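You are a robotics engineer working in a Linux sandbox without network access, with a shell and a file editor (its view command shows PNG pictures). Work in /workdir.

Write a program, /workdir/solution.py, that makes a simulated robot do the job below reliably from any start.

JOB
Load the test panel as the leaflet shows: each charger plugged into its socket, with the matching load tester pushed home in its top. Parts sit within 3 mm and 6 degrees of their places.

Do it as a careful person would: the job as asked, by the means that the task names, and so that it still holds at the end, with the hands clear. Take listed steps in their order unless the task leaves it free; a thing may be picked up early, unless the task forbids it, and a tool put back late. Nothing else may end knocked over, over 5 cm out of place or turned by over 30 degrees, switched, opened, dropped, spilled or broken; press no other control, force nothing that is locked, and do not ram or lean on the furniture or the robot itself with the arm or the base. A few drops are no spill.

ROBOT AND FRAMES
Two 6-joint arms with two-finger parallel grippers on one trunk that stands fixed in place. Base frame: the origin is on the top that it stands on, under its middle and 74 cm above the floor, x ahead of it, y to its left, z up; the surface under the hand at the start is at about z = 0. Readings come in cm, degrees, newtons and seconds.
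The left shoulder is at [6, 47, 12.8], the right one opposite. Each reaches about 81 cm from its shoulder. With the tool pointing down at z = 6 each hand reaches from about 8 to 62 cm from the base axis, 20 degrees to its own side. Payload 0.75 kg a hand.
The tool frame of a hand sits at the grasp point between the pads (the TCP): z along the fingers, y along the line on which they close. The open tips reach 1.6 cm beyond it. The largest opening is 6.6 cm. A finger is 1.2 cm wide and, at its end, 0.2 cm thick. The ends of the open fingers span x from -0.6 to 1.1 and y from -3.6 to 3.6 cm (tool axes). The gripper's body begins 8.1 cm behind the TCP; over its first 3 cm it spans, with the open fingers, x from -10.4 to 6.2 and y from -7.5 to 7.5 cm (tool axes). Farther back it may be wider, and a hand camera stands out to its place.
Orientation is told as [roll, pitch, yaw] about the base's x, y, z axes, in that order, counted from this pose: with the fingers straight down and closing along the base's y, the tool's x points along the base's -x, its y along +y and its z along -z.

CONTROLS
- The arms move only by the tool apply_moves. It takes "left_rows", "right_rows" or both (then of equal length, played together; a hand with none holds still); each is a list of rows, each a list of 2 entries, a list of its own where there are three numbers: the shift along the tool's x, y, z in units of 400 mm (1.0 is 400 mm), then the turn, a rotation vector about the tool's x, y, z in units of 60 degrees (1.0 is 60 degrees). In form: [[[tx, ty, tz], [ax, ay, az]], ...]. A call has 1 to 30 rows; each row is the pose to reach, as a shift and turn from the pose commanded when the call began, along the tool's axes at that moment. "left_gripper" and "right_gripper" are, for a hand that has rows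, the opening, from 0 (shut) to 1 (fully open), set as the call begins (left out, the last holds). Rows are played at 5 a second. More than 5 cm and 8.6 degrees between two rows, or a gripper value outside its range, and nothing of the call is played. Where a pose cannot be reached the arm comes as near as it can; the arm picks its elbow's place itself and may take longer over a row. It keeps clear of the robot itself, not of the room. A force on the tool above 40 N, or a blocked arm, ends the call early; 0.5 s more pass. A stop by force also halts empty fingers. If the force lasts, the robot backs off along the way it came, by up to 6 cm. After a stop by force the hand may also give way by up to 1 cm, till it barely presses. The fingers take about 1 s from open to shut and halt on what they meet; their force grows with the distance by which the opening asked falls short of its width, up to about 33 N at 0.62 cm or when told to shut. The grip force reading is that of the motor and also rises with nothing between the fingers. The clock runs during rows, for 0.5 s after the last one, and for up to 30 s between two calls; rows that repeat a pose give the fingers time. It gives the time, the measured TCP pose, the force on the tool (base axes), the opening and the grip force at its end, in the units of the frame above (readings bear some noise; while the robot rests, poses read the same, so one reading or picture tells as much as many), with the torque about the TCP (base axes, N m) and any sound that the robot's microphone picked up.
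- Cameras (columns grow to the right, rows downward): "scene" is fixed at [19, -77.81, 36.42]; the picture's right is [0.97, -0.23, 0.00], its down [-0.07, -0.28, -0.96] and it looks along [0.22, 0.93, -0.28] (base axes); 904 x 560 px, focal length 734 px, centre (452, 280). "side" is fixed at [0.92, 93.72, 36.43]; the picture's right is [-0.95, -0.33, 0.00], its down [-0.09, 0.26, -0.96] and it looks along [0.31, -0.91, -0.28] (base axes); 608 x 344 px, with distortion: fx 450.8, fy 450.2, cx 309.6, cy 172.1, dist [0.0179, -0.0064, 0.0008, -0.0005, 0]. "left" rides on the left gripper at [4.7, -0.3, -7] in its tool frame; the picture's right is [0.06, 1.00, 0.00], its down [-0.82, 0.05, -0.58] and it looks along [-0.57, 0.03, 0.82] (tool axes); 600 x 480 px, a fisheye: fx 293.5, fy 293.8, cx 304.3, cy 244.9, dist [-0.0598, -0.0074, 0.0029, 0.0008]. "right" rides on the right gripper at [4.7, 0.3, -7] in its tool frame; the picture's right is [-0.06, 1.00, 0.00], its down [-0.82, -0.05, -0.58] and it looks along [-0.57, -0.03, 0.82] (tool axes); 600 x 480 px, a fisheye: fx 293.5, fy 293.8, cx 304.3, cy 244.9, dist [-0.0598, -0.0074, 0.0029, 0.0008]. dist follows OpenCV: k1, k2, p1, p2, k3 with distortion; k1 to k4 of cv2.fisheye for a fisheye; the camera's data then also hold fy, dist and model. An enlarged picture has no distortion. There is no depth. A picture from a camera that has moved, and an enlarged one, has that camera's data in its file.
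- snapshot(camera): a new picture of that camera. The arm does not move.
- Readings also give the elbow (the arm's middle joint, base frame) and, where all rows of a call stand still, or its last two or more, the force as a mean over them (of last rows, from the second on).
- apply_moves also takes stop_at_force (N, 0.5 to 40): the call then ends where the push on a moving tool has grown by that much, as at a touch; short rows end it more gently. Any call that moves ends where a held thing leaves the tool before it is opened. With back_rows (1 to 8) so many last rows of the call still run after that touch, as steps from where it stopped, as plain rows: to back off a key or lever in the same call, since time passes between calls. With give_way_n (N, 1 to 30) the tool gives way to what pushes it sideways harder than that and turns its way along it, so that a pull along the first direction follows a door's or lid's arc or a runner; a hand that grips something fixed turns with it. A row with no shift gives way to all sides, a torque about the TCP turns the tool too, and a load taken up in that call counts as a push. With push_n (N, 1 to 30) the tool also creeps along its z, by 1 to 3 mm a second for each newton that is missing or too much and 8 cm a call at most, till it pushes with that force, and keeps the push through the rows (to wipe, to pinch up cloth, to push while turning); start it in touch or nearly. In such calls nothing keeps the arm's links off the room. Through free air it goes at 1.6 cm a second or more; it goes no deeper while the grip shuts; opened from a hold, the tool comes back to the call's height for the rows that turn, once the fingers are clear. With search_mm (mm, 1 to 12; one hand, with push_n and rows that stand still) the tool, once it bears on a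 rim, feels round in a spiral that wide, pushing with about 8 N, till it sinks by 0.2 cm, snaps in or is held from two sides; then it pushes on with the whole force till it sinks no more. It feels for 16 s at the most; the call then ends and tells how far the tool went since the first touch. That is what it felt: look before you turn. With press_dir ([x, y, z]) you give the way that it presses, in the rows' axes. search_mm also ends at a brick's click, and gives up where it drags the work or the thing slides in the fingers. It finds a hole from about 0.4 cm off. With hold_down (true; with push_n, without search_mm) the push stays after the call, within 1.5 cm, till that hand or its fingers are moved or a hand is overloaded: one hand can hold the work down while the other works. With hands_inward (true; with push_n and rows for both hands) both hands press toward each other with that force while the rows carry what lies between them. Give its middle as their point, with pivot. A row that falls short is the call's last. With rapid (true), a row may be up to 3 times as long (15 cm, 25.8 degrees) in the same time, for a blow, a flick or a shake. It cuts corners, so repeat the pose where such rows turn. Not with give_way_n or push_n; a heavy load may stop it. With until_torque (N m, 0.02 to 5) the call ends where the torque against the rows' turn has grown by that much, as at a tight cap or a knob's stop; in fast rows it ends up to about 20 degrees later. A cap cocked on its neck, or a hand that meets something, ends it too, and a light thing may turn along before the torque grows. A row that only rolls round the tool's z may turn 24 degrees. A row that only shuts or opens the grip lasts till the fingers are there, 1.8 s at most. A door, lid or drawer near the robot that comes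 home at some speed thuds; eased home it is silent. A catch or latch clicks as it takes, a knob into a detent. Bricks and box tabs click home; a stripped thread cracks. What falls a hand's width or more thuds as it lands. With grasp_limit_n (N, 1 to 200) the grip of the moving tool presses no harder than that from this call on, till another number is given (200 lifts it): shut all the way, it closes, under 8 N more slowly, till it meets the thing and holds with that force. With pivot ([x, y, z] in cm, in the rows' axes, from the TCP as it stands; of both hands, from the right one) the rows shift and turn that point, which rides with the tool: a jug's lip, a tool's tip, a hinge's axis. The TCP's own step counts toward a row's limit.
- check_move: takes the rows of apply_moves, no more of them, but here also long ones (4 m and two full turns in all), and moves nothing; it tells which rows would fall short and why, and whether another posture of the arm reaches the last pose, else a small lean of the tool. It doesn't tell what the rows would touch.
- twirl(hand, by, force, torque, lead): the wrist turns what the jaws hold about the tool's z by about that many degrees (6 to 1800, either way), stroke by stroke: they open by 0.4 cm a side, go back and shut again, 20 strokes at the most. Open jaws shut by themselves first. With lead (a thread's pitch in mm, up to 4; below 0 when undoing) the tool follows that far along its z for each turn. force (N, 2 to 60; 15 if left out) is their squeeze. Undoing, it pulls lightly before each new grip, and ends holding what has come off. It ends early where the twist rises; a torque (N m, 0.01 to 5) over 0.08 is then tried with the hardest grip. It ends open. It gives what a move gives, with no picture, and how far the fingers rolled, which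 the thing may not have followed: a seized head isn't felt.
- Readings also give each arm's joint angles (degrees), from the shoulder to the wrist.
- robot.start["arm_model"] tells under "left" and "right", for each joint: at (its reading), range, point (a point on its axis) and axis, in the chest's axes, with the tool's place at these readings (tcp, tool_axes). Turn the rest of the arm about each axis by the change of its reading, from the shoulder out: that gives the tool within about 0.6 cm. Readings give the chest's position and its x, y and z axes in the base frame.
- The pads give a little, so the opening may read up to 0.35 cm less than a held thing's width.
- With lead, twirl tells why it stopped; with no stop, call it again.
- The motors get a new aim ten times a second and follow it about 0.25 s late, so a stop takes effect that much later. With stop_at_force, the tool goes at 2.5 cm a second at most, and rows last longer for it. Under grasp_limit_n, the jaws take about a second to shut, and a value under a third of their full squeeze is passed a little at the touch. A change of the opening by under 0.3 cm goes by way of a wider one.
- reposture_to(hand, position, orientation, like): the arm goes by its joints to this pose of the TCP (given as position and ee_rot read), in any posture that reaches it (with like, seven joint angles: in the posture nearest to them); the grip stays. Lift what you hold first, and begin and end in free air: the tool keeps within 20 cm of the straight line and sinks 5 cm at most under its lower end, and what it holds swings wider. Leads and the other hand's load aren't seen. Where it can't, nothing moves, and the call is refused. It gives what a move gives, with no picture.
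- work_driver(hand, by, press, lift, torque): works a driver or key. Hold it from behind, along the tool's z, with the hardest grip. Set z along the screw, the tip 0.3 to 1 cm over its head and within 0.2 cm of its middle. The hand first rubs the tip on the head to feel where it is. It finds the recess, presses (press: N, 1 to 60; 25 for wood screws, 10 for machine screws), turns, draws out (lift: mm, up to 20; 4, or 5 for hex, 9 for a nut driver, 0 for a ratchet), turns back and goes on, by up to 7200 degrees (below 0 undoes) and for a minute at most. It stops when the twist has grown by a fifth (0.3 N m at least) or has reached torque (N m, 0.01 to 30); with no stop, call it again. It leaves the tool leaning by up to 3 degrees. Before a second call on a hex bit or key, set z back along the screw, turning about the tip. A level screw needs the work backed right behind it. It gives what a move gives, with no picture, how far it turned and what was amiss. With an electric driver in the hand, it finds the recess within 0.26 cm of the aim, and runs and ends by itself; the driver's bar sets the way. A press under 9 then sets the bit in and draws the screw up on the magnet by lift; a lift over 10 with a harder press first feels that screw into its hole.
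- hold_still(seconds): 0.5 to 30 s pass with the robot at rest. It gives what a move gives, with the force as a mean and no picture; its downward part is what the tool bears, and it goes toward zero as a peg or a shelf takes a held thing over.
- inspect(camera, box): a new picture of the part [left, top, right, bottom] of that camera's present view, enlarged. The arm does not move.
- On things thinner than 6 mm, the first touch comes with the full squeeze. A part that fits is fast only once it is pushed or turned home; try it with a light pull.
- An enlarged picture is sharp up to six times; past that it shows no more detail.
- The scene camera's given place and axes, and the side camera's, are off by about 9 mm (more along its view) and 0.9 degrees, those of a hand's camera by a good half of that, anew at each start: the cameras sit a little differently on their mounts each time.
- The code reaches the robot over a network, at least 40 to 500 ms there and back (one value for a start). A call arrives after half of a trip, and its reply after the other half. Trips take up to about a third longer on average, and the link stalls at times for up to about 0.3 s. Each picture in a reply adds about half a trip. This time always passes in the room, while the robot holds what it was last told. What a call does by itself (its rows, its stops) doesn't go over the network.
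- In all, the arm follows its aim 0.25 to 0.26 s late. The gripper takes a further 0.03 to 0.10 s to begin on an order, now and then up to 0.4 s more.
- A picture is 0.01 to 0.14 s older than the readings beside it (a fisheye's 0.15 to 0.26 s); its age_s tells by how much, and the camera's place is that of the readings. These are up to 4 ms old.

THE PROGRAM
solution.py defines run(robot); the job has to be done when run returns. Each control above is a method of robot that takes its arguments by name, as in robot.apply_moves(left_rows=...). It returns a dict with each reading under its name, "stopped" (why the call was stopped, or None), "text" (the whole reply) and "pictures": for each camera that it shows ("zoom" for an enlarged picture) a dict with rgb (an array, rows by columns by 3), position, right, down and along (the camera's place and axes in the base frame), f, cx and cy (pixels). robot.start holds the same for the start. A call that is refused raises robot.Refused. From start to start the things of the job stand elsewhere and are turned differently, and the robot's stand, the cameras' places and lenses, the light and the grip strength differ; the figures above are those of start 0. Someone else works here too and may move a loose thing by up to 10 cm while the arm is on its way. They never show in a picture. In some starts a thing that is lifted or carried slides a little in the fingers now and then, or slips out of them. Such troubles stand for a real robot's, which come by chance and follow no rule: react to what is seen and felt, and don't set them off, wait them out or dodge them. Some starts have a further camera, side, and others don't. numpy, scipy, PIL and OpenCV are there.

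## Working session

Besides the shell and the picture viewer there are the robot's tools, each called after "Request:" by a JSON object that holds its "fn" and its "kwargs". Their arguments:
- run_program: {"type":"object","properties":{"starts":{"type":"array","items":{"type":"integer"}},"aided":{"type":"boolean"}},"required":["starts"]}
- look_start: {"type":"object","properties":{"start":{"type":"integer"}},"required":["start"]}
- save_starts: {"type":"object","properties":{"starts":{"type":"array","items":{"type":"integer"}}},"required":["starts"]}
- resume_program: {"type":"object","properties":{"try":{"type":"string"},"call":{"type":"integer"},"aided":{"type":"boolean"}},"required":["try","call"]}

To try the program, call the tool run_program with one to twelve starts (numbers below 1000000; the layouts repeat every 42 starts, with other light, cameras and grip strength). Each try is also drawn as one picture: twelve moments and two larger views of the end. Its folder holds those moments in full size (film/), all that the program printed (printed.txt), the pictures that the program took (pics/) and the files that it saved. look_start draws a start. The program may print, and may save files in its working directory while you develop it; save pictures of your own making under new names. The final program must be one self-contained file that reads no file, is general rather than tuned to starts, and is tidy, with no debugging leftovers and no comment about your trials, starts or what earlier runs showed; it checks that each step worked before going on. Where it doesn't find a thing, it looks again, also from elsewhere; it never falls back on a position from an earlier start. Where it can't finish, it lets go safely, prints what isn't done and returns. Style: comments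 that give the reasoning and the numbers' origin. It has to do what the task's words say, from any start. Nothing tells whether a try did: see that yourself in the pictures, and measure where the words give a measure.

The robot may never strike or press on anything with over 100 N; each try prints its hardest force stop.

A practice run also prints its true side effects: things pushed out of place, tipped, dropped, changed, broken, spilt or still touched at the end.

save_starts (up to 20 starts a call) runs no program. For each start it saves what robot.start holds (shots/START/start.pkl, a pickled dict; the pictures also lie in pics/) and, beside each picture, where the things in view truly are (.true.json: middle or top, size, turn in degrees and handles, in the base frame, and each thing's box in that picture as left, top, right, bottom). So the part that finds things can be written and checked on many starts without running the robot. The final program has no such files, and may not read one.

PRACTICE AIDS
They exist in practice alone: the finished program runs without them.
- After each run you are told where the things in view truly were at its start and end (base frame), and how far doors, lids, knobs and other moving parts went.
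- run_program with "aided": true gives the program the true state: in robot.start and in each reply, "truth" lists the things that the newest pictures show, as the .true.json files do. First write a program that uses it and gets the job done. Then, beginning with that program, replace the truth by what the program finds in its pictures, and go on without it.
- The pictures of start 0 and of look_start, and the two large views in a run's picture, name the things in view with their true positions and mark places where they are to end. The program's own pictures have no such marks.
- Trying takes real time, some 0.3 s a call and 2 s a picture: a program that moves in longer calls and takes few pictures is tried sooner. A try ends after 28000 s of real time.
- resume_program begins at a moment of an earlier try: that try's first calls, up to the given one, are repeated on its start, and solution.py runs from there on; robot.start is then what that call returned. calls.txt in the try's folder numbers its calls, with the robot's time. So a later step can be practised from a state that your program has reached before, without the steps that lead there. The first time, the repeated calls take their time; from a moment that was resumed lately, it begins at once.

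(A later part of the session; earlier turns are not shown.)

```bash
cd /workdir; cat src/00_head.py src/10_geometry.py src/20_pictures.py
```

```text
"""Load the test panel as its leaflet shows: six chargers into their sockets, then six load testers into them.

1. Both hand cameras look at the panel from several postures, which calibrates the soft arms to about 1 mm.
2. Wide views give the furniture and the parts; an enlarged view of the leaflet gives the layout.
3. Each part is looked at closely, picked and pushed home till it snaps. Chargers mostly lie flat and have
   to stand, so the hand takes them at a slant; where that is awkward, it first lays them on the panel.
4. After any setback the hands are emptied and the robot looks again before it goes on.
"""
import copy
import itertools

import cv2
import numpy as np
from scipy import ndimage
from scipy.sparse.csgraph import dijkstra
from scipy.spatial import ConvexHull
from scipy.spatial.transform import Rotation

# ---------------------------------------------------------------- geometry
# Lengths are in cm and angles in degrees. A pose is a 4 x 4 matrix; most helpers also take stacks.

X, Y, Z = np.eye(3)
HANDS = ("left", "right")


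def pose(rotation=np.eye(3), place=(0, 0, 0)):
    result = np.zeros(np.broadcast_shapes(np.shape(rotation)[:-2], np.shape(place)[:-1]) + (4, 4))
    result[..., :3, :3], result[..., :3, 3], result[..., 3, 3] = rotation, place, 1
    return result


def shift(x, y, z):
    return pose(place=(x, y, z))


def turn(vector):
    """Rotation matrix of a rotation vector."""
    vector = np.asarray(vector, float)
    return Rotation.from_rotvec(vector.reshape(-1, 3), degrees=True).as_matrix().reshape(vector.shape + (3,))


def spin(axis, angle):
    return pose(turn(np.multiply.outer(angle, axis)))


def inverse(frame):
    back = np.swapaxes(frame[..., :3, :3], -1, -2)
    return pose(back, -(back @ frame[..., :3, 3:])[..., 0])


def apply(frame, points):
    """Points of a frame in the outer axes; a stack of frames gives a stack of point sets."""
    place = frame[:3, 3] if frame.ndim == 2 else frame[..., None, :3, 3]
    return np.asarray(points, float) @ np.swapaxes(frame[..., :3, :3], -1, -2) + place


def moved(frame, by):
    """The pose shifted along the outer axes."""
    return pose(place=by) @ frame


def from_twist(twist):
    return pose(turn(twist[..., 3:]), twist[..., :3])


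def to_twist(frame):
    return np.concatenate([frame[..., :3, 3], Rotation.from_matrix(frame[..., :3, :3]).as_rotvec(degrees=True)], -1)


def apart(a, b):
    """Distance and angle between two poses."""
    cosine = (np.sum(a[..., :3, :3] * b[..., :3, :3], (-1, -2)) - 1) / 2
    return norm(a[..., :3, 3] - b[..., :3, 3]), np.degrees(np.arccos(np.clip(cosine, -1, 1)))


def between(a, b, share):
    return a @ from_twist(np.multiply.outer(share, to_twist(inverse(a) @ b)))


def dot(a, b):
    return np.einsum("...i,...i", a, b)


def norm(vectors):
    return np.sqrt(dot(vectors, vectors))


def unit(vectors):
    return vectors / (norm(vectors)[..., None] + 1e-12)


def angle_between(a, b):
    return np.degrees(np.arccos(np.clip(dot(unit(a), unit(b)), -1, 1)))


def heading(vector):
    return np.degrees(np.arctan2(vector[1], vector[0]))


def axes_from(z, y):
    """Rotation whose z is given and whose y lies as near to the given one as it can."""
    z = unit(np.asarray(z, float))
    x = unit(np.cross(y, z))
    return np.stack([x, np.cross(z, x), z], -1)


def corners(low, high):
    return np.array(list(itertools.product(*zip(low, high))), float)


class Solid:
    """A convex body, kept as its corners and the planes of its faces."""

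    def __init__(self, points, planes=None):
        self.points = np.asarray(points, float)
        if planes is None:
            planes = np.unique(ConvexHull(self.points).equations.round(5), axis=0)
        self.planes = planes
        self.low, self.high = self.points.min(0), self.points.max(0)

    def at(self, frame):
        return Solid(apply(frame, self.points), self.planes @ inverse(frame))

    def clearance(self, points):
        """How far each point lies outside; it errs on the low side near edges."""
        faces = (self.planes[:, :3] @ points.reshape(-1, 3).T + self.planes[:, 3:]).max(0).reshape(points.shape[:-1])
        return np.maximum(faces, norm(np.maximum(np.maximum(self.low - points, points - self.high), 0)) - 1e-9,
                          where=faces > 0, out=faces)

    def entry(self, eye, points, margin=0.0):
        """The share of the way from the eye to each point at which it meets the body, grown by the margin."""
        start = self.planes[:, :3] @ eye + self.planes[:, 3] - margin
        slope = self.planes[:, :3] @ (points - eye).reshape(-1, 3).T + 1e-12
        crossing = -start[:, None] / slope
        enter = np.where(slope < 0, crossing, 0).max(0, initial=0)
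        return np.where(enter < np.where(slope > 0, crossing, np.inf).min(0), enter, np.inf).reshape(points.shape[:-1])

    def hides(self, eye, points, margin=0.0):
        return self.entry(eye, points, margin) < 1


def box(low, high):
    return Solid(corners(low, high))


def column(middle, radius, height):
    """An upright eight-sided prism round a cylinder that stands on the bench."""
    ring = spin(Z, np.arange(0, 360, 45))[:, :3, 0] * radius * 1.08 + np.r_[middle, 0]
    return Solid(np.concatenate([ring, ring + height * Z]))


def bar(a, b, radius):
    frame = pose(axes_from(b - a, (0.3, 0.9, 0.1)), a)
    return box((-radius, -radius, -radius), (radius, radius, norm(b - a) + radius)).at(frame)


def least_clearance(points, solids, limit):
    """For each of a stack of point sets, its distance from the nearest solid, up to the limit."""
    least = np.full(len(points), float(limit))
    low, high = points.min(1) - limit, points.max(1) + limit
    for solid in solids:
        sets = np.flatnonzero(np.all((low < solid.high) & (high > solid.low), -1))
        if len(sets):
            some = points[sets]
            rows, columns = np.nonzero(np.all((some > solid.low - limit) & (some < solid.high + limit), -1))
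            np.minimum.at(least, sets[rows], solid.clearance(some[rows, columns]))
    return least

# ---------------------------------------------------------------- pictures and model fitting

BRIGHT, DARK, ANY, BODY = range(4)  # what lies on the inner side of a model edge
BOX_EDGES = np.array([signs for signs in itertools.product((-1, 0, 1), repeat=3) if signs.count(0) == 1])


class Picture:
    """A picture with its lens, its camera's pose and the solids that stand in its way."""

    def __init__(self, data, frame=None, blockers=()):
        self.raw = data["rgb"]
        self.rgb = self.raw.astype(np.float32)
        self.size = np.array(self.rgb.shape[1::-1])
        self.focal = np.array([data["f"], data.get("fy", data["f"])])
        self.centre = np.array([data["cx"], data["cy"]]) - 0.5  # arrays count from a pixel's middle
        self.fisheye = data["dist"] if data.get("model") == "fisheye" else None
        u, _, v = np.linalg.svd(np.column_stack([data["right"], data["down"], data["along"]]))
        self.frame = pose(u @ v, data["position"]) if frame is None else frame
        self.blockers = list(blockers)

    @property
    def eye(self):
        return self.frame[:3, 3]

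    def _spread(self, angle):
        square, (k1, k2, k3, k4) = angle * angle, self.fisheye
        return 1 + square * (k1 + square * (k2 + square * (k3 + square * k4)))

    def project(self, points):
        local = (points - self.eye) @ self.frame[:3, :3]
        if self.fisheye is None:
            flat = local[..., :2] / np.maximum(local[..., 2:], 1e-2)
        else:
            radius = norm(local[..., :2])[..., None] + 1e-9
            angle = np.minimum(np.arctan2(radius, local[..., 2:]), 1.5)
            flat = local[..., :2] * (angle * self._spread(angle) / radius)
        return flat * self.focal + self.centre

    def rays(self, pixels):
        flat = (np.asarray(pixels, float) - self.centre) / self.focal
        if self.fisheye is None:
            local = unit(np.concatenate([flat, np.ones_like(flat[..., :1])], -1))
        else:
            radius = norm(flat)[..., None] + 1e-9
            angle = radius
            for _ in range(6):
                angle = radius / self._spread(angle)
            local = np.concatenate([flat / radius * np.sin(angle), np.cos(angle)], -1)
        return local @ self.frame[:3, :3].T

    def on_level(self, pixels, height):
        rays = self.rays(pixels)
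        return self.eye + rays * (height - self.eye[2]) / np.minimum(rays[..., 2:], -1e-3)

    def sample(self, pixels, image=None):
        image = self.rgb if image is None else image
        flat = pixels.reshape(-1, 2).astype(np.float32)
        grid = np.resize(flat, (len(flat) // 512 + 1, 512, 2))  # remap takes only short rows
        values = cv2.remap(image, grid, None, cv2.INTER_LINEAR, borderMode=cv2.BORDER_REPLICATE)
        return values.reshape((-1,) + image.shape[2:])[:len(flat)].reshape(pixels.shape[:-1] + image.shape[2:])

    def frames(self, pixels, border=2):
        """Whether the pixels lie in the picture; a fisheye's is a circle of about 295 px."""
        inside = np.all((pixels > border) & (pixels < self.size - 1 - border), -1)
        return inside if self.fisheye is None else inside & (norm(pixels - self.centre) < 288 - border)

    def shows(self, points, margin=0.12):
        seen = self.frames(self.project(points))
        for solid in self.blockers:
            seen[seen] = ~solid.hides(self.eye, points[seen], margin)
        return seen

    def among(self, solids, middle, radius):
        """The picture with those of its own blockers and of the solids that can hide the given ball."""
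        view = copy.copy(self)
        view.blockers = [solid for solid in self.blockers + solids if solid.hides(self.eye, middle, radius)]
        return view


class Edges:
    """Points on a model's edges, each with the edge's direction, its outer side and its kind."""

    def __init__(self, eye, spacing=0.15):
        self.eye, self.spacing, self.rows = eye, spacing, [np.zeros((0, 10))]

    def add(self, points, along, outward, kind):
        rows = np.empty((len(points), 10))
        rows[:, :3], rows[:, 3:6], rows[:, 6:9], rows[:, 9] = points, along, outward, kind
        self.rows.append(rows)

    def lines(self, starts, ends, outwards, kind):
        runs = ends - starts
        counts = np.maximum(norm(runs) / self.spacing, 2).astype(int)
        line = np.repeat(np.arange(len(counts)), counts)
        share = (np.arange(len(line)) - (np.cumsum(counts) - counts)[line] + 0.5) / counts[line]
        self.add(starts[line] + share[:, None] * runs[line], unit(runs)[line], outwards[line], kind)

    def faces(self, middle, normal):
        return unit(self.eye - middle) @ normal > 0.2

    def circle(self, middle, radius, kind):
        """A circle that faces up."""
        if self.faces(middle, Z):
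            angles = np.linspace(0, 2 * np.pi, max(12, int(2 * np.pi * radius / self.spacing)), endpoint=False)
            outward = np.outer(np.cos(angles), X) + np.outer(np.sin(angles), Y)
            self.add(middle + radius * outward, np.cross(Z, outward), outward, kind)

    def rectangle(self, middle, half_u, half_v, kind):
        """A flat mark; it faces along u x v."""
        if self.faces(middle, unit(np.cross(half_u, half_v))):
            sides = np.array([half_u, -half_u, half_v, -half_v])
            self.lines(middle + sides - 0.85 * sides[::-1], middle + sides + 0.85 * sides[::-1], unit(sides), kind)

    def rods(self, middles, halves, radius, kind, quadrants=0):
        """The lines where the view grazes round rods, or one quarter of each."""
        axes, views = unit(halves), self.eye - middles
        views = views - axes * dot(views, axes)[:, None]
        cosines = np.minimum(radius / norm(views), 1)[:, None]
        across = np.cross(axes, unit(views)) * np.sqrt(1 - cosines ** 2)
        normals = unit(views) * cosines + np.stack([across, -across])
        sides, rods = np.nonzero(np.all(normals * quadrants >= -1e-9, -1))
        touches = middles[rods] + radius * normals[sides, rods]
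        self.lines(touches - halves[rods], touches + halves[rods], normals[sides, rods], kind)

    def block(self, middle, half, radius, kind):
        """The outline of a box with rounded edges."""
        core = np.asarray(half) - radius
        self.rods(middle + BOX_EDGES * core, (BOX_EDGES == 0) * core, radius, kind, BOX_EDGES)

    def table(self):
        return np.concatenate(self.rows)


def tint(rgb):
    """Log colour less its mean, which shade leaves alone, and that mean."""
    logs = np.log(rgb + 12.0)
    level = logs.mean(-1)
    return logs - level[..., None], level


def edge_evidence(picture, pixels, normals, kinds, reach, likeness):
    """For each edge point, how strongly the picture shows such an edge at each offset across it."""
    step = max(0.5, reach / 16)
    offsets = np.arange(-reach - 4 * step, reach + 4.1 * step, step)
    line = pixels[:, None] + offsets[:, None] * normals[:, None]
    aside = normals[:, None, ::-1] * (1, -1) * max(1.0, step)
    colours = (picture.sample(line - aside) + picture.sample(line) + picture.sample(line + aside)) / 3
    wide = 2 if step < 0.75 else 1
    before, after = colours[:, 4 - wide:-4 - wide], colours[:, 4 + wide:-4 + wide]
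    change = (after - before) / ((after + before).mean(-1, keepdims=True) / 2 + 40)
    strength = norm(change) / np.sqrt(3)
    strength = np.where((kinds == BRIGHT)[:, None], np.maximum(-change.mean(-1), 0), strength)
    strength = np.where((kinds == DARK)[:, None], np.maximum(change.mean(-1), 0), strength)
    # Only the crests count, and they are placed between the samples by a parabola.
    left, here, right = strength[:, :-2], strength[:, 1:-1], strength[:, 2:]
    crest = (here >= left) & (here > right) & (here > 0.025)
    where = offsets[5:-5] + step * np.clip(0.5 * (left - right) / (left - 2 * here + right - 1e-9), -1, 1)
    score = np.where(crest, here / (here + 0.15), 0) * (here / (strength.max(1, keepdims=True) + 1e-6)) ** 0.5
    if likeness is not None:
        like = likeness(colours)
        gate = (0.03 + like[:, 1:-9]) * (1.15 - like[:, 9:-1])
        score = np.where((kinds == BODY)[:, None], score * gate, score)
    return where, score


class Fit:
    """A fitted pose, the share of the visible edges that the picture bears out, and the pose's spread."""

    def __init__(self, frame, support=0.0, count=0, covariance=np.eye(6) * 1e4):
        self.frame, self.support, self.count, self.covariance = frame, support, count, covariance

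    def evidence(self):
        """How significantly the support exceeds what clutter gives a wrong pose."""
        return (self.support - 0.35) * np.sqrt(self.count)


def fit(pictures, model, guess, pivot, spread, reaches, prior=None):
    """Move a model till its edges lie on the pictures' edges.

    The pose may leave the prior (the guess, if none is given) by about `spread`: three shifts and
    three turns in the axes of the pose `pivot`. `reaches` are how far, in cm at the model, edges are
    sought in each round. All edges within reach pull, the nearer and stronger ones more, so that a
    shadow or a highlight beside the true edge loses as the reach shrinks.
    """
    prior = guess if prior is None else prior
    rest = inverse(pivot) @ prior
    twist = to_twist(inverse(pivot) @ guess @ inverse(rest))
    stiffness = np.diag(1 / np.square(spread))
    nudges = np.repeat([0.01, 0.05], 3)
    result = Fit(guess)
    for reach in reaches:
        frame, nudged = (pivot @ from_twist(twist + extra) @ rest for extra in (0, np.diag(nudges)))
        slopes, places, scores, widths, floors = [], [], [], [], []
        for picture in pictures:
            rows = model.edges(apply(inverse(frame), picture.eye))
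            rows = rows[picture.shows(apply(frame, rows[:, :3]))]
            if len(rows) < 3:
                continue
            points = apply(frame, rows[:, :3])
            pixels = picture.project(points)
            along = picture.project(points + 0.01 * rows[:, 3:6] @ frame[:3, :3].T) - pixels
            outward = picture.project(points + 0.01 * rows[:, 6:9] @ frame[:3, :3].T) - pixels
            normals = unit(along[:, ::-1] * (1, -1))
            normals *= np.sign(dot(normals, outward))[:, None]
            scale = picture.focal[0] / np.median(norm(points - picture.eye))
            width = max(reach * scale, 2.5)
            where, score = edge_evidence(picture, pixels, normals, rows[:, 9], width,
                                         model.likeness(picture, frame))
            score[~picture.frames(pixels, width)] = 0
            padding = ((0, 0), (0, 48 - where.shape[1]))
            places.append(np.pad(where, padding))
            scores.append(np.pad(score, padding))
            slopes.append(dot(picture.project(apply(nudged, rows[:, :3])) - pixels, normals).T / nudges)
            widths.append(np.full(len(rows), width))
            # Neighbouring points share the model's own error of some 0.02 cm, so each counts for less.
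            floors.append(np.full(len(rows), np.hypot(1.0, 0.06 * scale)))
        if not slopes:
            return Fit(frame)
        slopes, places, scores, widths, floors = map(np.concatenate, (slopes, places, scores, widths, floors))
        change = np.zeros(6)
        for share in (0.6, 0.5, 0.4, 0.33, 0.27, 0.22):
            sigma = np.maximum(share * widths, 0.8)
            now = slopes @ change
            pull = scores * np.exp(-0.5 * ((places - now[:, None]) / sigma[:, None]) ** 2)
            total = pull.sum(1)
            target = (pull * places).sum(1) / (total + 1e-9)
            weight = total / (total + 0.12) / (floors ** 2 + sigma ** 2)
            normal = (slopes.T * weight) @ slopes + stiffness
            change = np.linalg.solve(normal, (slopes.T * weight) @ target - stiffness @ twist)
        twist = twist + change
        result = Fit(pivot @ from_twist(twist) @ rest, float(np.mean(total / (total + 0.12))), len(total),
                     np.linalg.inv(normal))
    return result
```

```bash
cd /workdir; cat src/30_models.py src/40_arms.py
```

```text
# ---------------------------------------------------------------- the things' shapes

SOCKET_PITCH = np.array([9.0, 8.0])
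DISC_RADIUS, HOLE_RADIUS, PIN_PITCH = 2.7, 0.3, 1.9
PANEL_HEIGHT = 5.0
PANEL_HALF = np.array([9.35, 12.85])
PANEL_COLOUR = np.array([138, 153, 166])
# Sockets 1 to 6 in the panel's frame, which sits in the middle of its top with x to the back row.
SOCKETS = [np.array([row / 2, column, 0]) * np.r_[SOCKET_PITCH, 0] for row in (1, -1) for column in (1, 0, -1)]


class Model:
    def likeness(self, picture, frame):
        """A function that rates colours as those of the thing's body, if it has such a colour."""
        return None


class PanelModel(Model):
    def __init__(self, fine=True):
        self.fine = fine

    def edges(self, eye):
        edges = Edges(eye, 0.3)
        for socket in SOCKETS:
            edges.circle(socket, DISC_RADIUS, BRIGHT)
            for side in (-1, 1) if self.fine else ():
                edges.circle(socket + side * PIN_PITCH / 2 * Y, HOLE_RADIUS, DARK)
        return edges.table()


class SlabModel(Model):
    """The chargers' tray or the testers' rack: a dark block. Its frame sits in the middle of its foot."""

    def __init__(self, name, half_depth, half_width, height):
        self.name, self.half = name, np.array([half_depth, half_width, height / 2])
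        self.solid = box(self.half * (-1, -1, 0), self.half * (1, 1, 2))
        self.level = height

    def paint(self, rgb):
        return lowest(greyness(rgb), ramp(rgb.mean(-1), 125, 100))

    def pattern(self, x, y):
        beyond = np.maximum(np.abs(x) - self.half[0], np.abs(y) - self.half[1])
        return (beyond < 0) & (beyond > -2.5), (beyond > 0.5) & (beyond < 3)

    def edges(self, eye):
        edges = Edges(eye, 0.5)
        edges.block(self.half[2] * Z, self.half, 0.05, ANY)
        return edges.table()


class LeafletModel(Model):
    """An A3 board that leans back by 30 degrees on a folded foot. Its frame sits under its lower edge."""

    name, level, HALF_WIDTH, HEIGHT = "leaflet", 0.4, 21.0, 30.3
    # The board's own frame has x up the board and z out of its face, like the panel drawn on it.
    BOARD = shift(0, 0, level) @ spin(Y, -60)
    solid = Solid([(x, y, z) for y in (-21.2, 21.2) for x, z in ((-0.3, 0), (15.0, 26.8), (19.3, 26.8), (19.3, 0))])

    def paint(self, rgb):
        return PAINTS["white"](rgb)

    def pattern(self, x, y):
        beyond = np.maximum(-x, np.abs(y) - self.HALF_WIDTH)
        return (beyond < 0) & (x < 3), (beyond > 0.5) & (beyond < 4) & (x < 3)

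    def edges(self, eye):
        edges = Edges(eye, 0.6)
        up = self.BOARD[:3, 0] * self.HEIGHT / 2
        edges.rectangle(self.BOARD[:3, 3] + up, up, self.HALF_WIDTH * Y, BRIGHT)
        return edges.table()


class PlanModel(Model):
    """The leaflet's drawing headed "from above": the loaded panel, dark on white paper."""

    SCALE, ON_LEAFLET = 0.45, LeafletModel.BOARD @ shift(6.7, -12.6, 0.5)

    def edges(self, eye):
        edges = Edges(eye, 0.2)
        edges.rectangle(np.zeros(3), *(np.diag(PANEL_HALF * self.SCALE) @ (X, Y)), DARK)
        for socket in SOCKETS:
            edges.circle(socket * self.SCALE, DISC_RADIUS * self.SCALE, ANY)
        return edges.table()


FURNITURE = [LeafletModel(), SlabModel("tray", 6.4, 9.85, 3.2), SlabModel("rack", 5.75, 8.0, 2.6)]


class FingersModel(Model):
    """Three straight edges of each finger as its own camera sees them, in the tool's frame."""

    LINES = np.array([[[0.89, 0.20, 1.08], [1.74, 1.78, -2.55], [1, 1, 0]],
                      [[0.69, 0.00, 1.62], [0.04, -0.02, 1.59], [0, -1, 0]],
                      [[-0.16, 0.01, 1.31], [-2.07, 0.52, -3.57], [0, -1, 0]]])

    def __init__(self, gap):
        self.gap = gap

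    def edges(self, eye):
        edges = Edges(eye, 0.12)
        lines = self.LINES + np.outer((1, 1, 0), self.gap / 2 * Y)
        edges.lines(*np.swapaxes(np.concatenate([lines, lines * (1, -1, 1)]), 0, 1), DARK)
        return edges.table()


# A finger as two convex pieces, the blade and the knuckle; y counts from the pad.
FINGER = [np.array([[0.8, 0, 1.65], [0.8, 0.15, 1.65], [-0.1, 0, 1.62], [-0.1, 0.15, 1.62],
                    [-2.7, 0.7, -5.35], [-2.7, 2.6, -5.35], [2.0, 2.25, -3.55], [2.0, 0.5, -3.55]]),
          np.array([[x, y, z] for y in (0.6, 2.75) for x, z in
                    ((2.0, -3.55), (2.65, -4.3), (2.7, -5.1), (1.9, -6.0), (1.9, -8.1), (-2.2, -8.1), (-2.7, -5.35))])]
FINGER_SOLIDS = [[Solid(piece * (1, side, 1)) for piece in FINGER] for side in (-1, 1)]


def finger_solids(tool, gap):
    return [piece.at(tool @ shift(0, side * gap / 2, 0))
            for side, pieces in zip((-1, 1), FINGER_SOLIDS) for piece in pieces]


class PartModel(Model):
    """A charger or a tester. Its frame sits in the middle of its body and, once it is seated,
    has the panel's axes: x across its thickness, y across its width, z up."""

    def __init__(self, colour, half, radius, stem):
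        self.colour, self.half, self.radius, self.stem = colour, np.array(half), radius, stem[2]
        self.body = box(-self.half, self.half)
        self.core = box(0.1 - self.half, self.half - 0.1)
        self.tip = -(self.half[2] + self.stem) * Z
        self.pieces = [self.body, box(self.tip - np.multiply(stem, (1, 1, 0)), self.tip + stem)]
        self.points = np.concatenate([piece.points for piece in self.pieces])
        # Patches of the body's faces: their middles, and their normals as long as their areas.
        spots = np.array([p for p in itertools.product((-1, -0.78, -0.39, 0, 0.39, 0.78, 1), repeat=3)
                          if np.sum(np.abs(p) == 1) == 1])
        self.skin = spots * self.half
        self.patches = np.fix(spots) * np.prod(self.half) / self.half * 4 / 25

    def edges(self, eye):
        outline, marks = Edges(eye), Edges(eye, 0.12)
        outline.block(np.zeros(3), self.half, self.radius, BODY)
        self.add_marks(marks)
        rows = marks.table()
        return np.concatenate([outline.table(), rows[~self.core.hides(eye, rows[:, :3], 0.05)]])

    def likeness(self, picture, frame):
        points = self.skin[~self.core.hides(apply(inverse(frame), picture.eye), self.skin)]
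        points = apply(frame, points)
        points = points[picture.shows(points)]
        if len(points) < 5:
            return None
        colours = picture.sample(picture.project(points))
        typical = colours[PAINTS[self.colour](colours) > 0.5]
        hue, level = tint(np.median(typical if len(typical) > 4 else colours, 0))

        def rate(rgb):
            other_hue, other_level = tint(rgb)
            slack = 0.14 + 0.3 * norm(hue)
            return np.exp(-0.5 * (norm(other_hue - hue) / slack) ** 2 - 0.5 * ((other_level - level) / 0.75) ** 2)
        return rate


class ChargerModel(PartModel):
    kind = "charger"
    PORT = np.array([0.37, 0.76])

    def __init__(self, colour):
        super().__init__(colour, (1.4, 2.2, 2.5), 0.4, (0.2, 1.15, 1.9))

    def add_marks(self, edges):
        if self.colour != "black":
            edges.rectangle(self.half[2] * Z, self.PORT[0] * X, self.PORT[1] * Y, DARK)
        edges.rods(self.tip + np.outer((-0.5, 0.5), PIN_PITCH * Y) + 0.95 * Z, np.array([Z, Z]) * 0.7, 0.2, ANY)


class TesterModel(PartModel):
    kind = "tester"
    PLUG = np.array([0.225, 0.6])
    LABEL = (1.35, 0.8, 0.55)

    def __init__(self, colour):
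        super().__init__(colour, (0.65, 1.1, 2.6), 0.2, (*self.PLUG, 0.9))

    def add_marks(self, edges):
        height, half_width, half_height = self.LABEL
        for side in (-1, 1):
            edges.rectangle(height * Z + side * self.half[0] * X, half_width * Y, side * half_height * Z, DARK)
        edges.block(self.tip + self.stem / 2 * Z, np.r_[self.PLUG, self.stem / 2], 0.03, ANY)


def ramp(value, low, high):
    return np.clip((value - low) / (high - low), 0, 1)


def lead(rgb, a, b):
    """By how much colour channel a exceeds channel b, as a log ratio."""
    return np.log((rgb[..., a] + 12.0) / (rgb[..., b] + 12.0))


def lowest(*rates):
    return np.minimum.reduce(rates)


def greyness(rgb):
    """1 for a grey; the mat is greener by a lead of 0.27 and the wood is redder than blue by 0.3."""
    return lowest(ramp(lead(rgb, 1, 0), 0.22, 0.15), ramp(np.abs(lead(rgb, 0, 2) + 0.07), 0.22, 0.14))


# How much a balanced colour looks like each paint; the bounds lie between the paints and what is near them.
PAINTS = {
    "green": lambda c: lowest(ramp(lead(c, 1, 2), 0.22, 0.4), ramp(lead(c, 1, 0), 0.1, 0.22)),
    "white": lambda c: lowest(greyness(c), ramp(lead(c, 0, 2), -0.15, -0.09), ramp(c.mean(-1), 85, 115)),
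    "black": lambda c: lowest(np.maximum(greyness(c), ramp(c.mean(-1), 42, 30)), ramp(c.mean(-1), 135, 100)),
    "red": lambda c: ramp(lead(c, 0, 1), 0.3, 0.55),
    "yellow": lambda c: lowest(ramp(lead(c, 1, 2), 0.35, 0.55), ramp(lead(c, 0, 1), -0.1, 0.0)),
    "blue": lambda c: lowest(ramp(lead(c, 2, 0), 0.3, 0.5), ramp(lead(c, 2, 1), 0.15, 0.3)),
}
MODELS = {model.colour: model for model in [ChargerModel(colour) for colour in ("white", "black", "green")]
          + [TesterModel(colour) for colour in ("yellow", "red", "blue")]}

# ---------------------------------------------------------------- the arms

# Link lengths as robot.start["arm_model"] gives them: the elbow lies 30 cm up and 6 cm forward of
# the shoulder, the forearm is 30 cm long, and the three wrist axes meet 20 cm behind the TCP.
UPPER_ARM, FOREARM, WRIST = np.array([6.0, 0, 30.0]), 30.0, 20.0
HAND_DOWN = np.diag([-1.0, 1.0, -1.0])
FLANGE = turn(-90 * Y) @ HAND_DOWN
# The joints' ranges less a reserve for sag. The elbow stays bent and the wrist bent one way, which
# keeps the arm off its singular postures and gives each pose exactly one set of joint angles.
JOINT_LOW = np.array([-150, -95, 24, -165, 14, -168])
JOINT_HIGH = np.array([150, 66, 168, 165, 121, 168])
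OPEN = 6.6

# The gripper behind the fingers, measured in side views: rail, hand camera, the unused camera
# housing on the other side, motor and wrist.
HAND_SOLIDS = [box((-2.7, -7.5, -10.8), (2.7, 7.5, -8.1)),
               box((2.7, -1.3, -9.9), (6.3, 1.3, -6.9)),
               Solid([(x, y, z) for y in (-2.6, 2.6) for x, z in
                      ((-10.5, -10.4), (-11.9, -12.9), (-7.6, -14.8), (-3.5, -14.0), (-3.5, -12.0))]),
               box((-4.0, -2.6, -14.5), (2.4, 2.6, -9.3)),
               box((-3.3, -3.3, -22.5), (3.3, 3.3, -14.5))]


def surface_points(solid, spacing):
    """Points spread over a solid's surface."""
    points = []
    for a, b, c in solid.points[ConvexHull(solid.points).simplices]:
        count = int(max(norm(a - b), norm(b - c), norm(c - a)) / spacing * 2) + 1
        points += [a + (b - a) * i / count + (c - a) * j / count
                   for i in range(count + 1) for j in range(count + 1 - i)]
    points = np.array(points)
    _, first = np.unique(np.floor(points / spacing), axis=0, return_index=True)
    return np.unique(np.concatenate([solid.points, points[first]]), axis=0)


HAND_POINTS = np.concatenate([surface_points(solid, size) for solid, size in zip(HAND_SOLIDS, (1.5, 1.3, 1.5, 2.5, 2.5))])
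FINGER_POINTS = np.concatenate([surface_points(solid, size) for solid, size in zip(FINGER_SOLIDS[1], (0.8, 1.4))])


def finger_points(gap):
    points = FINGER_POINTS + gap / 2 * Y
    return np.concatenate([points, points * (1, -1, 1)])


def gripper_solids(tool, gap):
    return finger_solids(tool, gap) + [solid.at(tool) for solid in HAND_SOLIDS]


class Chain:
    """Closed-form kinematics of one arm: as its readings have it, or on its calibrated foot."""

    def __init__(self, start, hand, calibration=None):
        model = start["arm_model"][hand]
        self.hand, self.calibration = hand, calibration
        self.shoulder = np.add(model["point"][1], start["chest position"])
        self.sense = np.sign(model["axis"][0][2])  # the arms' turning joints are mirrored

    def base(self):
        return moved(self.calibration.foot(self.hand) if self.calibration else pose(), self.shoulder)

    def links(self, joints):
        """The elbow's place, the wrist's place and the tool's pose."""
        q = np.moveaxis(joints, -1, 0)[..., None]
        base = self.base()
        axes = base[..., :3, :3] @ turn(self.sense * q[0] * Z) @ turn(q[1] * Y)
        elbow = base[..., :3, 3] + axes @ UPPER_ARM
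        axes = axes @ turn((q[2] - 90) * Y)
        wrist = elbow + FOREARM * axes[..., 0]
        axes = axes @ turn(self.sense * q[3] * X) @ turn(q[4] * Y) @ turn(self.sense * q[5] * X) @ FLANGE
        return elbow, wrist, pose(axes, wrist + WRIST * axes[..., 2])

    def forward(self, joints):
        return self.links(joints)[2]

    def solve(self, tools):
        """Joint angles for a pose or a stack of poses; beyond its reach the arm is taken as straight."""
        tools = inverse(self.base()) @ tools
        wrist = tools[..., :3, 3] - WRIST * tools[..., :3, 2]
        upper, crook, span = norm(UPPER_ARM), np.arctan2(UPPER_ARM[0], UPPER_ARM[2]), norm(wrist)
        swing = np.arctan2(wrist[..., 1], wrist[..., 0])
        at_shoulder = np.arccos(np.clip((upper ** 2 + span ** 2 - FOREARM ** 2) / (2 * upper * span), -1, 1))
        at_elbow = np.arccos(np.clip((upper ** 2 + FOREARM ** 2 - span ** 2) / (2 * upper * FOREARM), -1, 1))
        lean = np.arctan2(norm(wrist[..., :2]), wrist[..., 2]) - at_shoulder - crook
        bend = np.pi - at_elbow + crook
        dip = lean + bend - np.pi / 2
        ahead = np.stack([np.cos(swing) * np.cos(dip), np.sin(swing) * np.cos(dip), -np.sin(dip)], -1)
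        side = np.stack([-np.sin(swing), np.cos(swing), 0 * swing], -1)
        m = np.stack([ahead, side, np.cross(ahead, side)], -2) @ tools[..., :3, :3] @ FLANGE.T
        return np.degrees(np.stack([self.sense * swing, lean, bend,
                                    self.sense * np.arctan2(m[..., 1, 0], -m[..., 2, 0]),
                                    np.arccos(np.clip(m[..., 0, 0], -1, 1)),
                                    self.sense * np.arctan2(m[..., 0, 1], m[..., 0, 2])], -1))


class Calibration:
    """A least-squares estimate of what is off at this start.

    The arms' true poses differ from their readings by a steady offset in each joint and in each arm's
    foot, and each hand camera sits a little off its mount. Every picture of the panel tells about all
    this and about the panel's place; a handful from different postures bring the model to about 1 mm.
    """

    # For each arm six joint offsets, its camera's twist and its foot's twist, then the panel's x, y and yaw.
    SPREAD = np.array(2 * ([1.2, 0.6, 0.6, 3.0, 2.0, 2.5] + [0.5] * 6 + [0.35, 0.35, 0.15, 0.3, 0.3, 0.01])
                      + [100, 100, 30])

    def __init__(self):
        self.values, self.knows_panel = np.zeros(len(self.SPREAD)), False
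        self.sightings, self.misfit = [], 0.0

    def offsets(self, hand):
        return self.values[..., 18 * HANDS.index(hand):][..., :6]

    def mount(self, hand):
        return from_twist(self.values[..., 18 * HANDS.index(hand):][..., 6:12])

    def foot(self, hand):
        return from_twist(self.values[..., 18 * HANDS.index(hand):][..., 12:18])

    def panel(self):
        return pose(turn(self.values[..., -1:] * Z), self.values[..., -3:] * (1, 1, 0) + PANEL_HEIGHT * Z)

    def add(self, miss, noise):
        """Take in a sighting, unless it is at odds with the rest; miss() is its disagreement with the values."""
        sightings = self.sightings + [(miss, np.linalg.inv(np.linalg.cholesky(noise)))]
        before = values = self.values
        for _ in range(3):
            self.values = values + 0.01 * np.eye(len(values) + 1, len(values), -1)  # as they are, and each one nudged
            errors = np.hstack([self.values / self.SPREAD] + [miss() @ scale.T for miss, scale in sightings])
            values = values - np.linalg.lstsq((errors[1:] - errors[0]).T / 0.01, errors[0], rcond=None)[0]
        misfit = errors[0] @ errors[0]
        if misfit > self.misfit + 60:  # ten times what six good numbers add
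            self.values = before
            return False
        self.values, self.sightings, self.misfit = values, sightings, misfit
        return True
```

```bash
cd /workdir; cat src/50_motion.py
```

```text
# ---------------------------------------------------------------- moving among things

class Setback(Exception):
    """A step did not go as planned; the robot takes a new look and tries again."""


class Part:
    """A charger or a tester, where it was last seen, and the socket at which it is seated, if any."""

    def __init__(self, model, frame):
        self.model, self.frame, self.socket = model, frame, None
        self.snapped, self.failures = False, 0

    def __str__(self):
        return f"{self.model.colour} {self.model.kind}"

    @property
    def place(self):
        return self.frame[:3, 3]

    def solids(self):
        return [piece.at(self.frame) for piece in self.model.pieces]


def wall_at(x):
    return box((x, -150, 0), (150, 150, 150))


class Bench:
    """What is known to stand on the bench."""

    # Until the things are found, all room counts as taken up to the leaflet's height, and from a little
    # beyond where the hands start.
    UNSEEN = 27.0

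    def __init__(self, calibration, shoulders):
        self.calibration, self.floor = calibration, self.UNSEEN
        self.furniture, self.leaflet, self.parts = {"wall": wall_at(58)}, None, []
        # The trunk's foot with its post, which leans back, and each arm's plate, turret and shoulder.
        self.robot = [column((0, 0), 5.6, 6), column((0, 0), 4, 14), bar(np.array([0, 0, 12]), np.array([-27, 0, 62]), 3)]
        for x, y, _ in shoulders:
            self.robot += [column((x, y), 10, 1.2), column((x, y), 6.6, 8), column((x, y), 5, 16)]

    def panel_solid(self):
        return box(np.r_[-PANEL_HALF, -PANEL_HEIGHT], np.r_[PANEL_HALF, 0]).at(self.calibration.panel())

    def props(self, without=()):
        """What a part can rest on besides the bench itself, the panel first."""
        return ([self.panel_solid(), self.furniture["tray"], self.furniture["rack"]]
                + [part.solids()[0] for part in self.parts if part not in without])

    def solids(self, without=()):
        solids = self.robot + list(self.furniture.values())
        if self.calibration.knows_panel:
            solids.append(self.panel_solid())
        return solids + [solid for part in self.parts if part not in without for solid in part.solids()]


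class Arm:
    """One arm. Its callers speak of true poses; it turns them into rows and works off the sag."""

    # About how far, in cm, a degree of each joint carries the hand.
    SWEEP = np.array([0.8, 0.8, 0.7, 0.35, 0.35, 0.22])
    # The fingers are known and placed better than the rest, so they may come this much closer to things.
    FINGER_ALLOWANCE = 0.6
    # The arm trails its aim by a quarter of a second and cuts corners, hence this berth on longer ways.
    BERTH = 2.5
    # On its way the TCP keeps this high, so that it and its load pass over loose things wherever they lie.
    CRUISE = 12.0
    # Friction holds a joint till its aim has passed it by this much. These are the least values that the
    # readings show; the shoulder has more for each cm of reach, and sags by as much again.
    STICK, STICK_PER_CM = np.array([0.05, 0.45, 0.4, 0.05, 0.2, 0.1]), np.array([0, 0.011, 0, 0, 0, 0])
    # As check_move tells, the robot stops its hand 6.4 to 8 cm short of a box round the arm's foot.
    GUARD, GUARDED = 6.4, box((-4.8, -3, 0), (3.8, 3, 5.4))

    def __init__(self, robot, hand, bench, senses):
        self.robot, self.hand, self.bench, self.senses = robot, hand, bench, senses
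        self.calibration = bench.calibration
        self.motors, self.chain = Chain(robot.start, hand), Chain(robot.start, hand, bench.calibration)
        self.side = np.sign(self.chain.shoulder[1])
        self.foot = self.GUARDED.at(shift(*self.chain.shoulder[:2], 0))
        self.reset_aim()
        self.nominal_eye = inverse(self.aim) @ Picture(robot.start["pictures"][hand]).frame
        self.part, self.hold = None, None  # what it holds, and that thing's pose in the tool's frame
        self.other, self.heard = None, ""
        self.gain = np.ones(3)  # takes out its camera's brightness and colour cast

    # -- what it reads

    def reading(self, name):
        return self.senses[f"{self.hand}_{name}"]

    def read_pose(self):
        angles = Rotation.from_euler("xyz", self.reading("ee_rot"), degrees=True)
        return pose(angles.as_matrix() @ HAND_DOWN, self.reading("position"))

    @property
    def gap(self):
        return self.reading("finger_gap")

    @property
    def eye(self):
        return self.nominal_eye @ self.calibration.mount(self.hand)

    def true_joints(self, read_pose):
        return self.motors.solve(read_pose) + self.calibration.offsets(self.hand)

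    @property
    def joints(self):
        return self.true_joints(self.read_pose())

    @property
    def tool(self):
        return self.chain.forward(self.joints)

    @property
    def load(self):
        return self.tool @ self.hold

    @property
    def lag(self):
        """By how much each joint's aim lies beyond where sag and friction have left it."""
        return self.motors.solve(self.aim) - self.joints

    def reset_aim(self):
        self.aim = self.read_pose()  # the pose last commanded, in the readings' frame
        self.ways, self.lead = np.zeros(6), np.zeros(6)  # how each joint last turned, and its aim's lead for that

    # -- where it can go

    def reserve(self, joints):
        """How far the true joint angles keep from their limits."""
        read = joints - self.calibration.offsets(self.hand)
        return np.minimum(read - JOINT_LOW, JOINT_HIGH - read).min(-1)

    def solids(self):
        elbow, wrist, tool = self.chain.links(self.joints)
        return gripper_solids(tool, self.gap) + [bar(self.chain.shoulder, elbow, 3.5), bar(elbow, wrist, 3.2)]

    def room(self, joints, solids, gap, load=None, limit=5.0):
        """For a stack of postures, how far the arm and its load keep from the solids, the bench and itself."""
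        elbow, wrist, tools = self.chain.links(joints)
        tips = apply(tools, finger_points(gap) if load is None else np.concatenate([finger_points(gap), load]))
        hand = apply(tools, HAND_POINTS)
        forearm = elbow[:, None] + np.linspace(0, 1, 11)[:, None] * (wrist - elbow)[:, None]
        upper, reach = unit(elbow - self.chain.shoulder)[:, None], hand - self.chain.shoulder
        least = norm(reach - upper * np.clip(dot(reach, upper), 0, 30)[..., None]).min(1) - 4.5
        for points, girth in ((tips, -self.FINGER_ALLOWANCE), (hand, 0), (forearm, 4)):
            gaps = np.minimum(least_clearance(points, solids, limit + girth), points[..., 2].min(1) - self.bench.floor)
            least = np.minimum(least, gaps - girth)
        for points in (apply(tools, finger_points(gap)), hand):
            least = np.minimum(least, least_clearance(points, [self.foot], limit + self.GUARD) - self.GUARD)
        # A small thing's corner could slip between the hand's points, so corners are tried the other way round.
        spikes = np.concatenate([solid.points for solid in solids])
        spikes = spikes[norm(spikes[:, None] - tools[::3, :3, 3]).min(1) < 30]
        if len(spikes):
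            least = np.minimum(least, least_clearance(apply(inverse(tools), spikes), HAND_SOLIDS, limit))
        return least

    def raised(self, joints, rise, back=0.0):
        """The posture with the hand drawn back along its fingers and lifted, and pulled in if it must be."""
        tool = moved(self.chain.forward(joints) @ shift(0, 0, -back), rise * Z)
        wrist = apply(tool, -WRIST * Z) - self.chain.shoulder
        allowed = np.sqrt(max(58.0 ** 2 - wrist[2] ** 2, 1))
        tool = moved(tool, -unit(wrist * (1, 1, 0)) * max(norm(wrist[:2]) - allowed, 0))
        offsets = self.calibration.offsets(self.hand)
        return np.clip(self.chain.solve(tool), JOINT_LOW + offsets, JOINT_HIGH + offsets)

    def route(self, goal):
        """A clear way to the goal's joint angles, as closely spaced postures with the room round each.

        It is the shortest way through a few lifted and a few scattered postures; legs are tested only
        when a way needs them. Near its ends it may be as tight as the ends themselves are.
        """
        solids = self.bench.solids(without=[self.part]) + self.other.solids()
        load = None if self.part is None else apply(self.hold, self.part.model.points)
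        ends = np.array([self.joints, goal])
        end_room, end_places = self.room(ends, solids, self.gap, load), self.chain.forward(ends)[:, :3, 3]
        nodes = list(ends) + [self.raised(end, *lift) for end in ends
                              for lift in ((3, 0), (7, 0), (13, 0), (22, 0), (1, 6), (9, 9))]
        dice = np.random.default_rng(0)
        nodes += [self.raised(ends[0] + dice.random(6) * (goal - ends[0]) + dice.normal(0, 12, 6), dice.uniform(8, 30))
                  for _ in range(30)]
        nodes = np.array(nodes)
        lengths = norm((nodes[:, None] - nodes) * self.SWEEP) + 2
        legs = {}
        for _ in range(150):
            total, before = dijkstra(lengths, indices=0, return_predecessors=True)
            if np.isinf(total[1]):
                break
            way = [1]
            while way[0] != 0:
                way.insert(0, before[way[0]])
            for a, b in zip(way, way[1:]):
                if (a, b) not in legs:
                    postures = np.linspace(nodes[a], nodes[b], int(lengths[a, b] / 1.5) + 2)
                    room = self.room(postures, solids, self.gap, load)
                    places = self.chain.forward(postures)[:, None, :3, 3]
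                    away = norm(places - end_places)
                    needed = np.minimum((end_room - 0.25 + 0.3 * np.maximum(away - 6, 0)).min(1), self.BERTH)
                    height = np.minimum((end_places[:, 2] - 0.5 + 0.4 * np.maximum(away - 4, 0)).min(1), self.CRUISE)
                    if np.any(room < needed) or np.any(places[:, 0, 2] < height):
                        lengths[a, b] = np.inf
                        break
                    legs[a, b] = postures, room
            else:
                return [np.concatenate(pieces) for pieces in zip(*(legs[pair] for pair in zip(way, way[1:])))]
        raise Setback(f"the {self.hand} arm finds no clear way")

    # -- moving

    def play(self, aims, **options):
        """Send commanded poses as rows. Returns why the robot stopped early, if it did."""
        for first in range(0, len(aims), 30):
            batch = aims[first:first + 30]
            twists = [to_twist(inverse(self.aim) @ aim) for aim in batch]
            rows = [[(twist[:3] / 40).tolist(), (twist[3:] / 60).tolist()] for twist in twists]
            reply = self.robot.apply_moves(**{f"{self.hand}_rows": rows}, **options)
            self.senses.update(reply)
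            self.heard += str(reply.get("heard", ""))
            self.aim = batch[-1]
            short = reply.get(f"{self.hand} hand out of reach, approached as far as the arm can")
            if reply["stopped"] or short or "push_n" in options:
                self.reset_aim()  # the robot has chosen a new aim near where it is
                return reply["stopped"] or short
        return None

    def follow(self, postures, pace, rest=0):
        """Go through closely spaced postures at a pace in cm a row.

        Each joint's aim leads it by what its friction takes, on top of whatever other lag is seen now.
        Rows are at most 4.5 cm and 7.5 degrees apart, a little inside what the robot takes.
        """
        ways = [self.ways]
        for step in np.diff(postures, axis=0):
            ways.append(np.where(np.abs(step) > 0.035, np.sign(step), ways[-1]))
        load = np.outer(norm((self.chain.links(postures)[1] - self.chain.shoulder)[:, :2]), self.STICK_PER_CM)
        leads = ways * (self.STICK + load) - load
        leads[0] = self.lead
        path = postures + self.lag - self.lead + leads
        self.ways, self.lead = ways[-1], leads[-1]
        aims = self.motors.forward(path)
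        distance, angle = apart(aims[1:], aims[:-1])
        pace = np.broadcast_to(pace, len(aims))[1:]
        clock = np.r_[0, np.cumsum(np.maximum(distance / pace, angle / np.minimum(7.5, 3.5 * pace)) + 1e-6)]
        ticks = np.linspace(0, clock[-1], int(clock[-1]) + 2)[1:]
        aims = list(self.motors.forward(np.column_stack([np.interp(ticks, clock, joint) for joint in path.T])))
        stopped = self.play(aims + aims[-1:] * rest)
        if stopped:
            raise Setback(f"the {self.hand} arm was stopped: {stopped}")

    def slide(self, target, tolerance=np.inf, pace=0.8):
        """Move the TCP in a straight line, and on while friction leaves it short. Returns by how much it misses."""
        for _ in range(3):
            self.follow(self.chain.solve(between(self.tool, target, np.linspace(0, 1, 8))), pace)
            miss = apart(self.tool, target)[0]
            if miss < tolerance:
                break
        return miss

    def travel(self, goal, rest=0):
        """Go to a posture on a clear way, slowly where it is tight."""
        postures, room = self.route(goal)
        pace = np.clip(0.8 * ndimage.minimum_filter1d(room, 5), 0.8, 4.0 if self.part is None else 3.0)
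        self.follow(postures, pace, rest)

    def park(self):
        """Wait high up by the own shoulder, out of the other arm's way."""
        goal = self.chain.solve(pose(HAND_DOWN, (27, 50 * self.side, 34)))
        if norm((goal - self.joints) * self.SWEEP) > 8:
            self.travel(goal)

    def grip(self, gap):
        self.play([self.aim] * 2, **{f"{self.hand}_gripper": min(float(gap) / OPEN, 1.0)})

    def wait(self, seconds):
        self.senses.update(self.robot.hold_still(seconds=seconds))

    # -- looking

    def vantage(self, target, direction, distance, roll=None, without=()):
        """A clear posture that sees the target from about that direction and distance, and how far off it is.

        The target is kept in the picture's upper half, where the fingers do not reach.
        """
        ahead = axes_from(direction, (0.1, 1, 0.05))
        directions = np.array([ahead @ turn(around * Z) @ turn(off * X) @ Z for off in (0, 10, 20, 32, 45)
                               for around in range(0, 360 if off else 1, 45)])
        hiders = self.bench.solids(without)
        eyes = [(target + way * distance * factor, angle_between(way, direction) / 12 + 4 * abs(factor - 1))
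                for way in directions for factor in (0.85, 1, 1.25, 1.6)]
        eyes = [(eye, miss) for eye, miss in eyes if not any(solid.hides(eye, target, -0.1) for solid in hiders)]
        if not eyes:
            return None, np.inf
        places, misses = map(np.array, zip(*eyes))
        rolls, lifts = np.meshgrid(np.arange(-165, 181, 30.0), (8.0, 22.0, 34.0))
        rolls, lifts = rolls.ravel(), lifts.ravel()
        cameras = pose(axes_from(target - places, (1, 0.01, -0.3)), places)[:, None] @ spin(Z, rolls) @ spin(X, -lifts)
        postures = self.chain.solve(cameras.reshape(-1, 4, 4) @ inverse(self.eye))
        misses = (misses[:, None] + np.abs(lifts - 22) / 20).ravel()
        costs = misses + norm((postures - self.joints) * self.SWEEP) / 60
        if roll is not None:
            costs += np.abs(postures[:, 5] - roll) / 40
        solids = self.bench.solids() + self.other.solids()
        order = np.argsort(costs)
        order = order[(self.reserve(postures) > 3)[order] & (self.chain.forward(postures)[order, 2, 3] > self.CRUISE)]
        for first in range(0, min(len(order), 900), 60):
            batch = order[first:first + 60]
            clear = batch[self.room(postures[batch], solids, self.gap, limit=3.5) > 3]
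            if len(clear):
                return postures[clear[0]], misses[clear[0]]
        return None, np.inf

    def look(self, at=None, width=None):
        """A picture from this hand: the whole view, or so many cm of it round a point."""
        if at is None:
            data = self.robot.snapshot(camera=self.hand)["pictures"][self.hand]
        else:
            view = Picture(self.robot.start["pictures"][self.hand], self.tool @ self.eye)
            half = np.clip(view.focal[0] * np.arctan(width / 2 / norm(at - view.eye)), 45, 200)
            middle = np.clip(view.project(at), half + 2, view.size - half - 2)
            data = self.robot.inspect(camera=self.hand, box=[int(v) for v in np.r_[middle - half, middle + half]])
            data = data["pictures"]["zoom"]
        return self.picture(data)

    def picture(self, data):
        picture = Picture(data)
        picture.read_tool = picture.frame @ inverse(self.nominal_eye)
        picture.arm, picture.gap, picture.others = self, self.gap, self.other.solids() + self.solids()[-2:]
        picture.load = [] if self.part is None else [piece.at(self.hold) for piece in self.part.model.pieces]
        self.place(picture)
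        return picture

    def place(self, picture):
        """Give a picture the camera pose and the colours that the calibration now implies."""
        picture.rgb = (picture.raw * self.gain).astype(np.float32)
        picture.tool = self.chain.forward(self.true_joints(picture.read_tool))
        picture.frame = picture.tool @ self.eye
        picture.blockers = finger_solids(picture.tool, picture.gap) + picture.others
        picture.blockers += [piece.at(picture.tool) for piece in picture.load]

    def find_mount(self, picture):
        """Calibrate the camera on its mount by where it sees its own fingers."""
        tool, camera = picture.tool, picture.frame
        picture.blockers = []
        found = max((fit([picture], FingersModel(picture.gap), tool @ shift(dx, dy, 0), camera,
                         [1, 1, 1, 2, 2, 2], [0.6, 0.3, 0.15, 0.08], prior=tool)
                     for dx in (-0.8, 0, 0.8) for dy in (-0.6, 0, 0.6)), key=lambda result: result.support)
        seen = inverse(found.frame) @ camera
        if found.support > 0.5:
            self.calibration.add(lambda: to_twist(inverse(self.eye) @ seen),
                                 found.covariance + np.diag([0.03 ** 2] * 3 + [0.1 ** 2] * 3))
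        self.place(picture)
        return found.support > 0.5

    def learn(self, picture, panel_fit, pivot):
        """Calibrate by a picture in which the panel was fitted about the given pivot."""
        seen, pivot = (inverse(picture.frame) @ frame for frame in (panel_fit.frame, pivot))
        read = self.motors.solve(picture.read_tool)

        def miss():
            camera = self.chain.forward(read + self.calibration.offsets(self.hand)) @ self.eye
            return to_twist(inverse(pivot) @ inverse(camera) @ self.calibration.panel() @ inverse(seen) @ pivot)
        # What the model leaves unexplained is about 0.07 cm and 0.15 degrees.
        noise = 2 * panel_fit.covariance + np.diag([0.08 ** 2] * 3 + [0.17 ** 2] * 3)
        return self.calibration.add(miss, noise)
```

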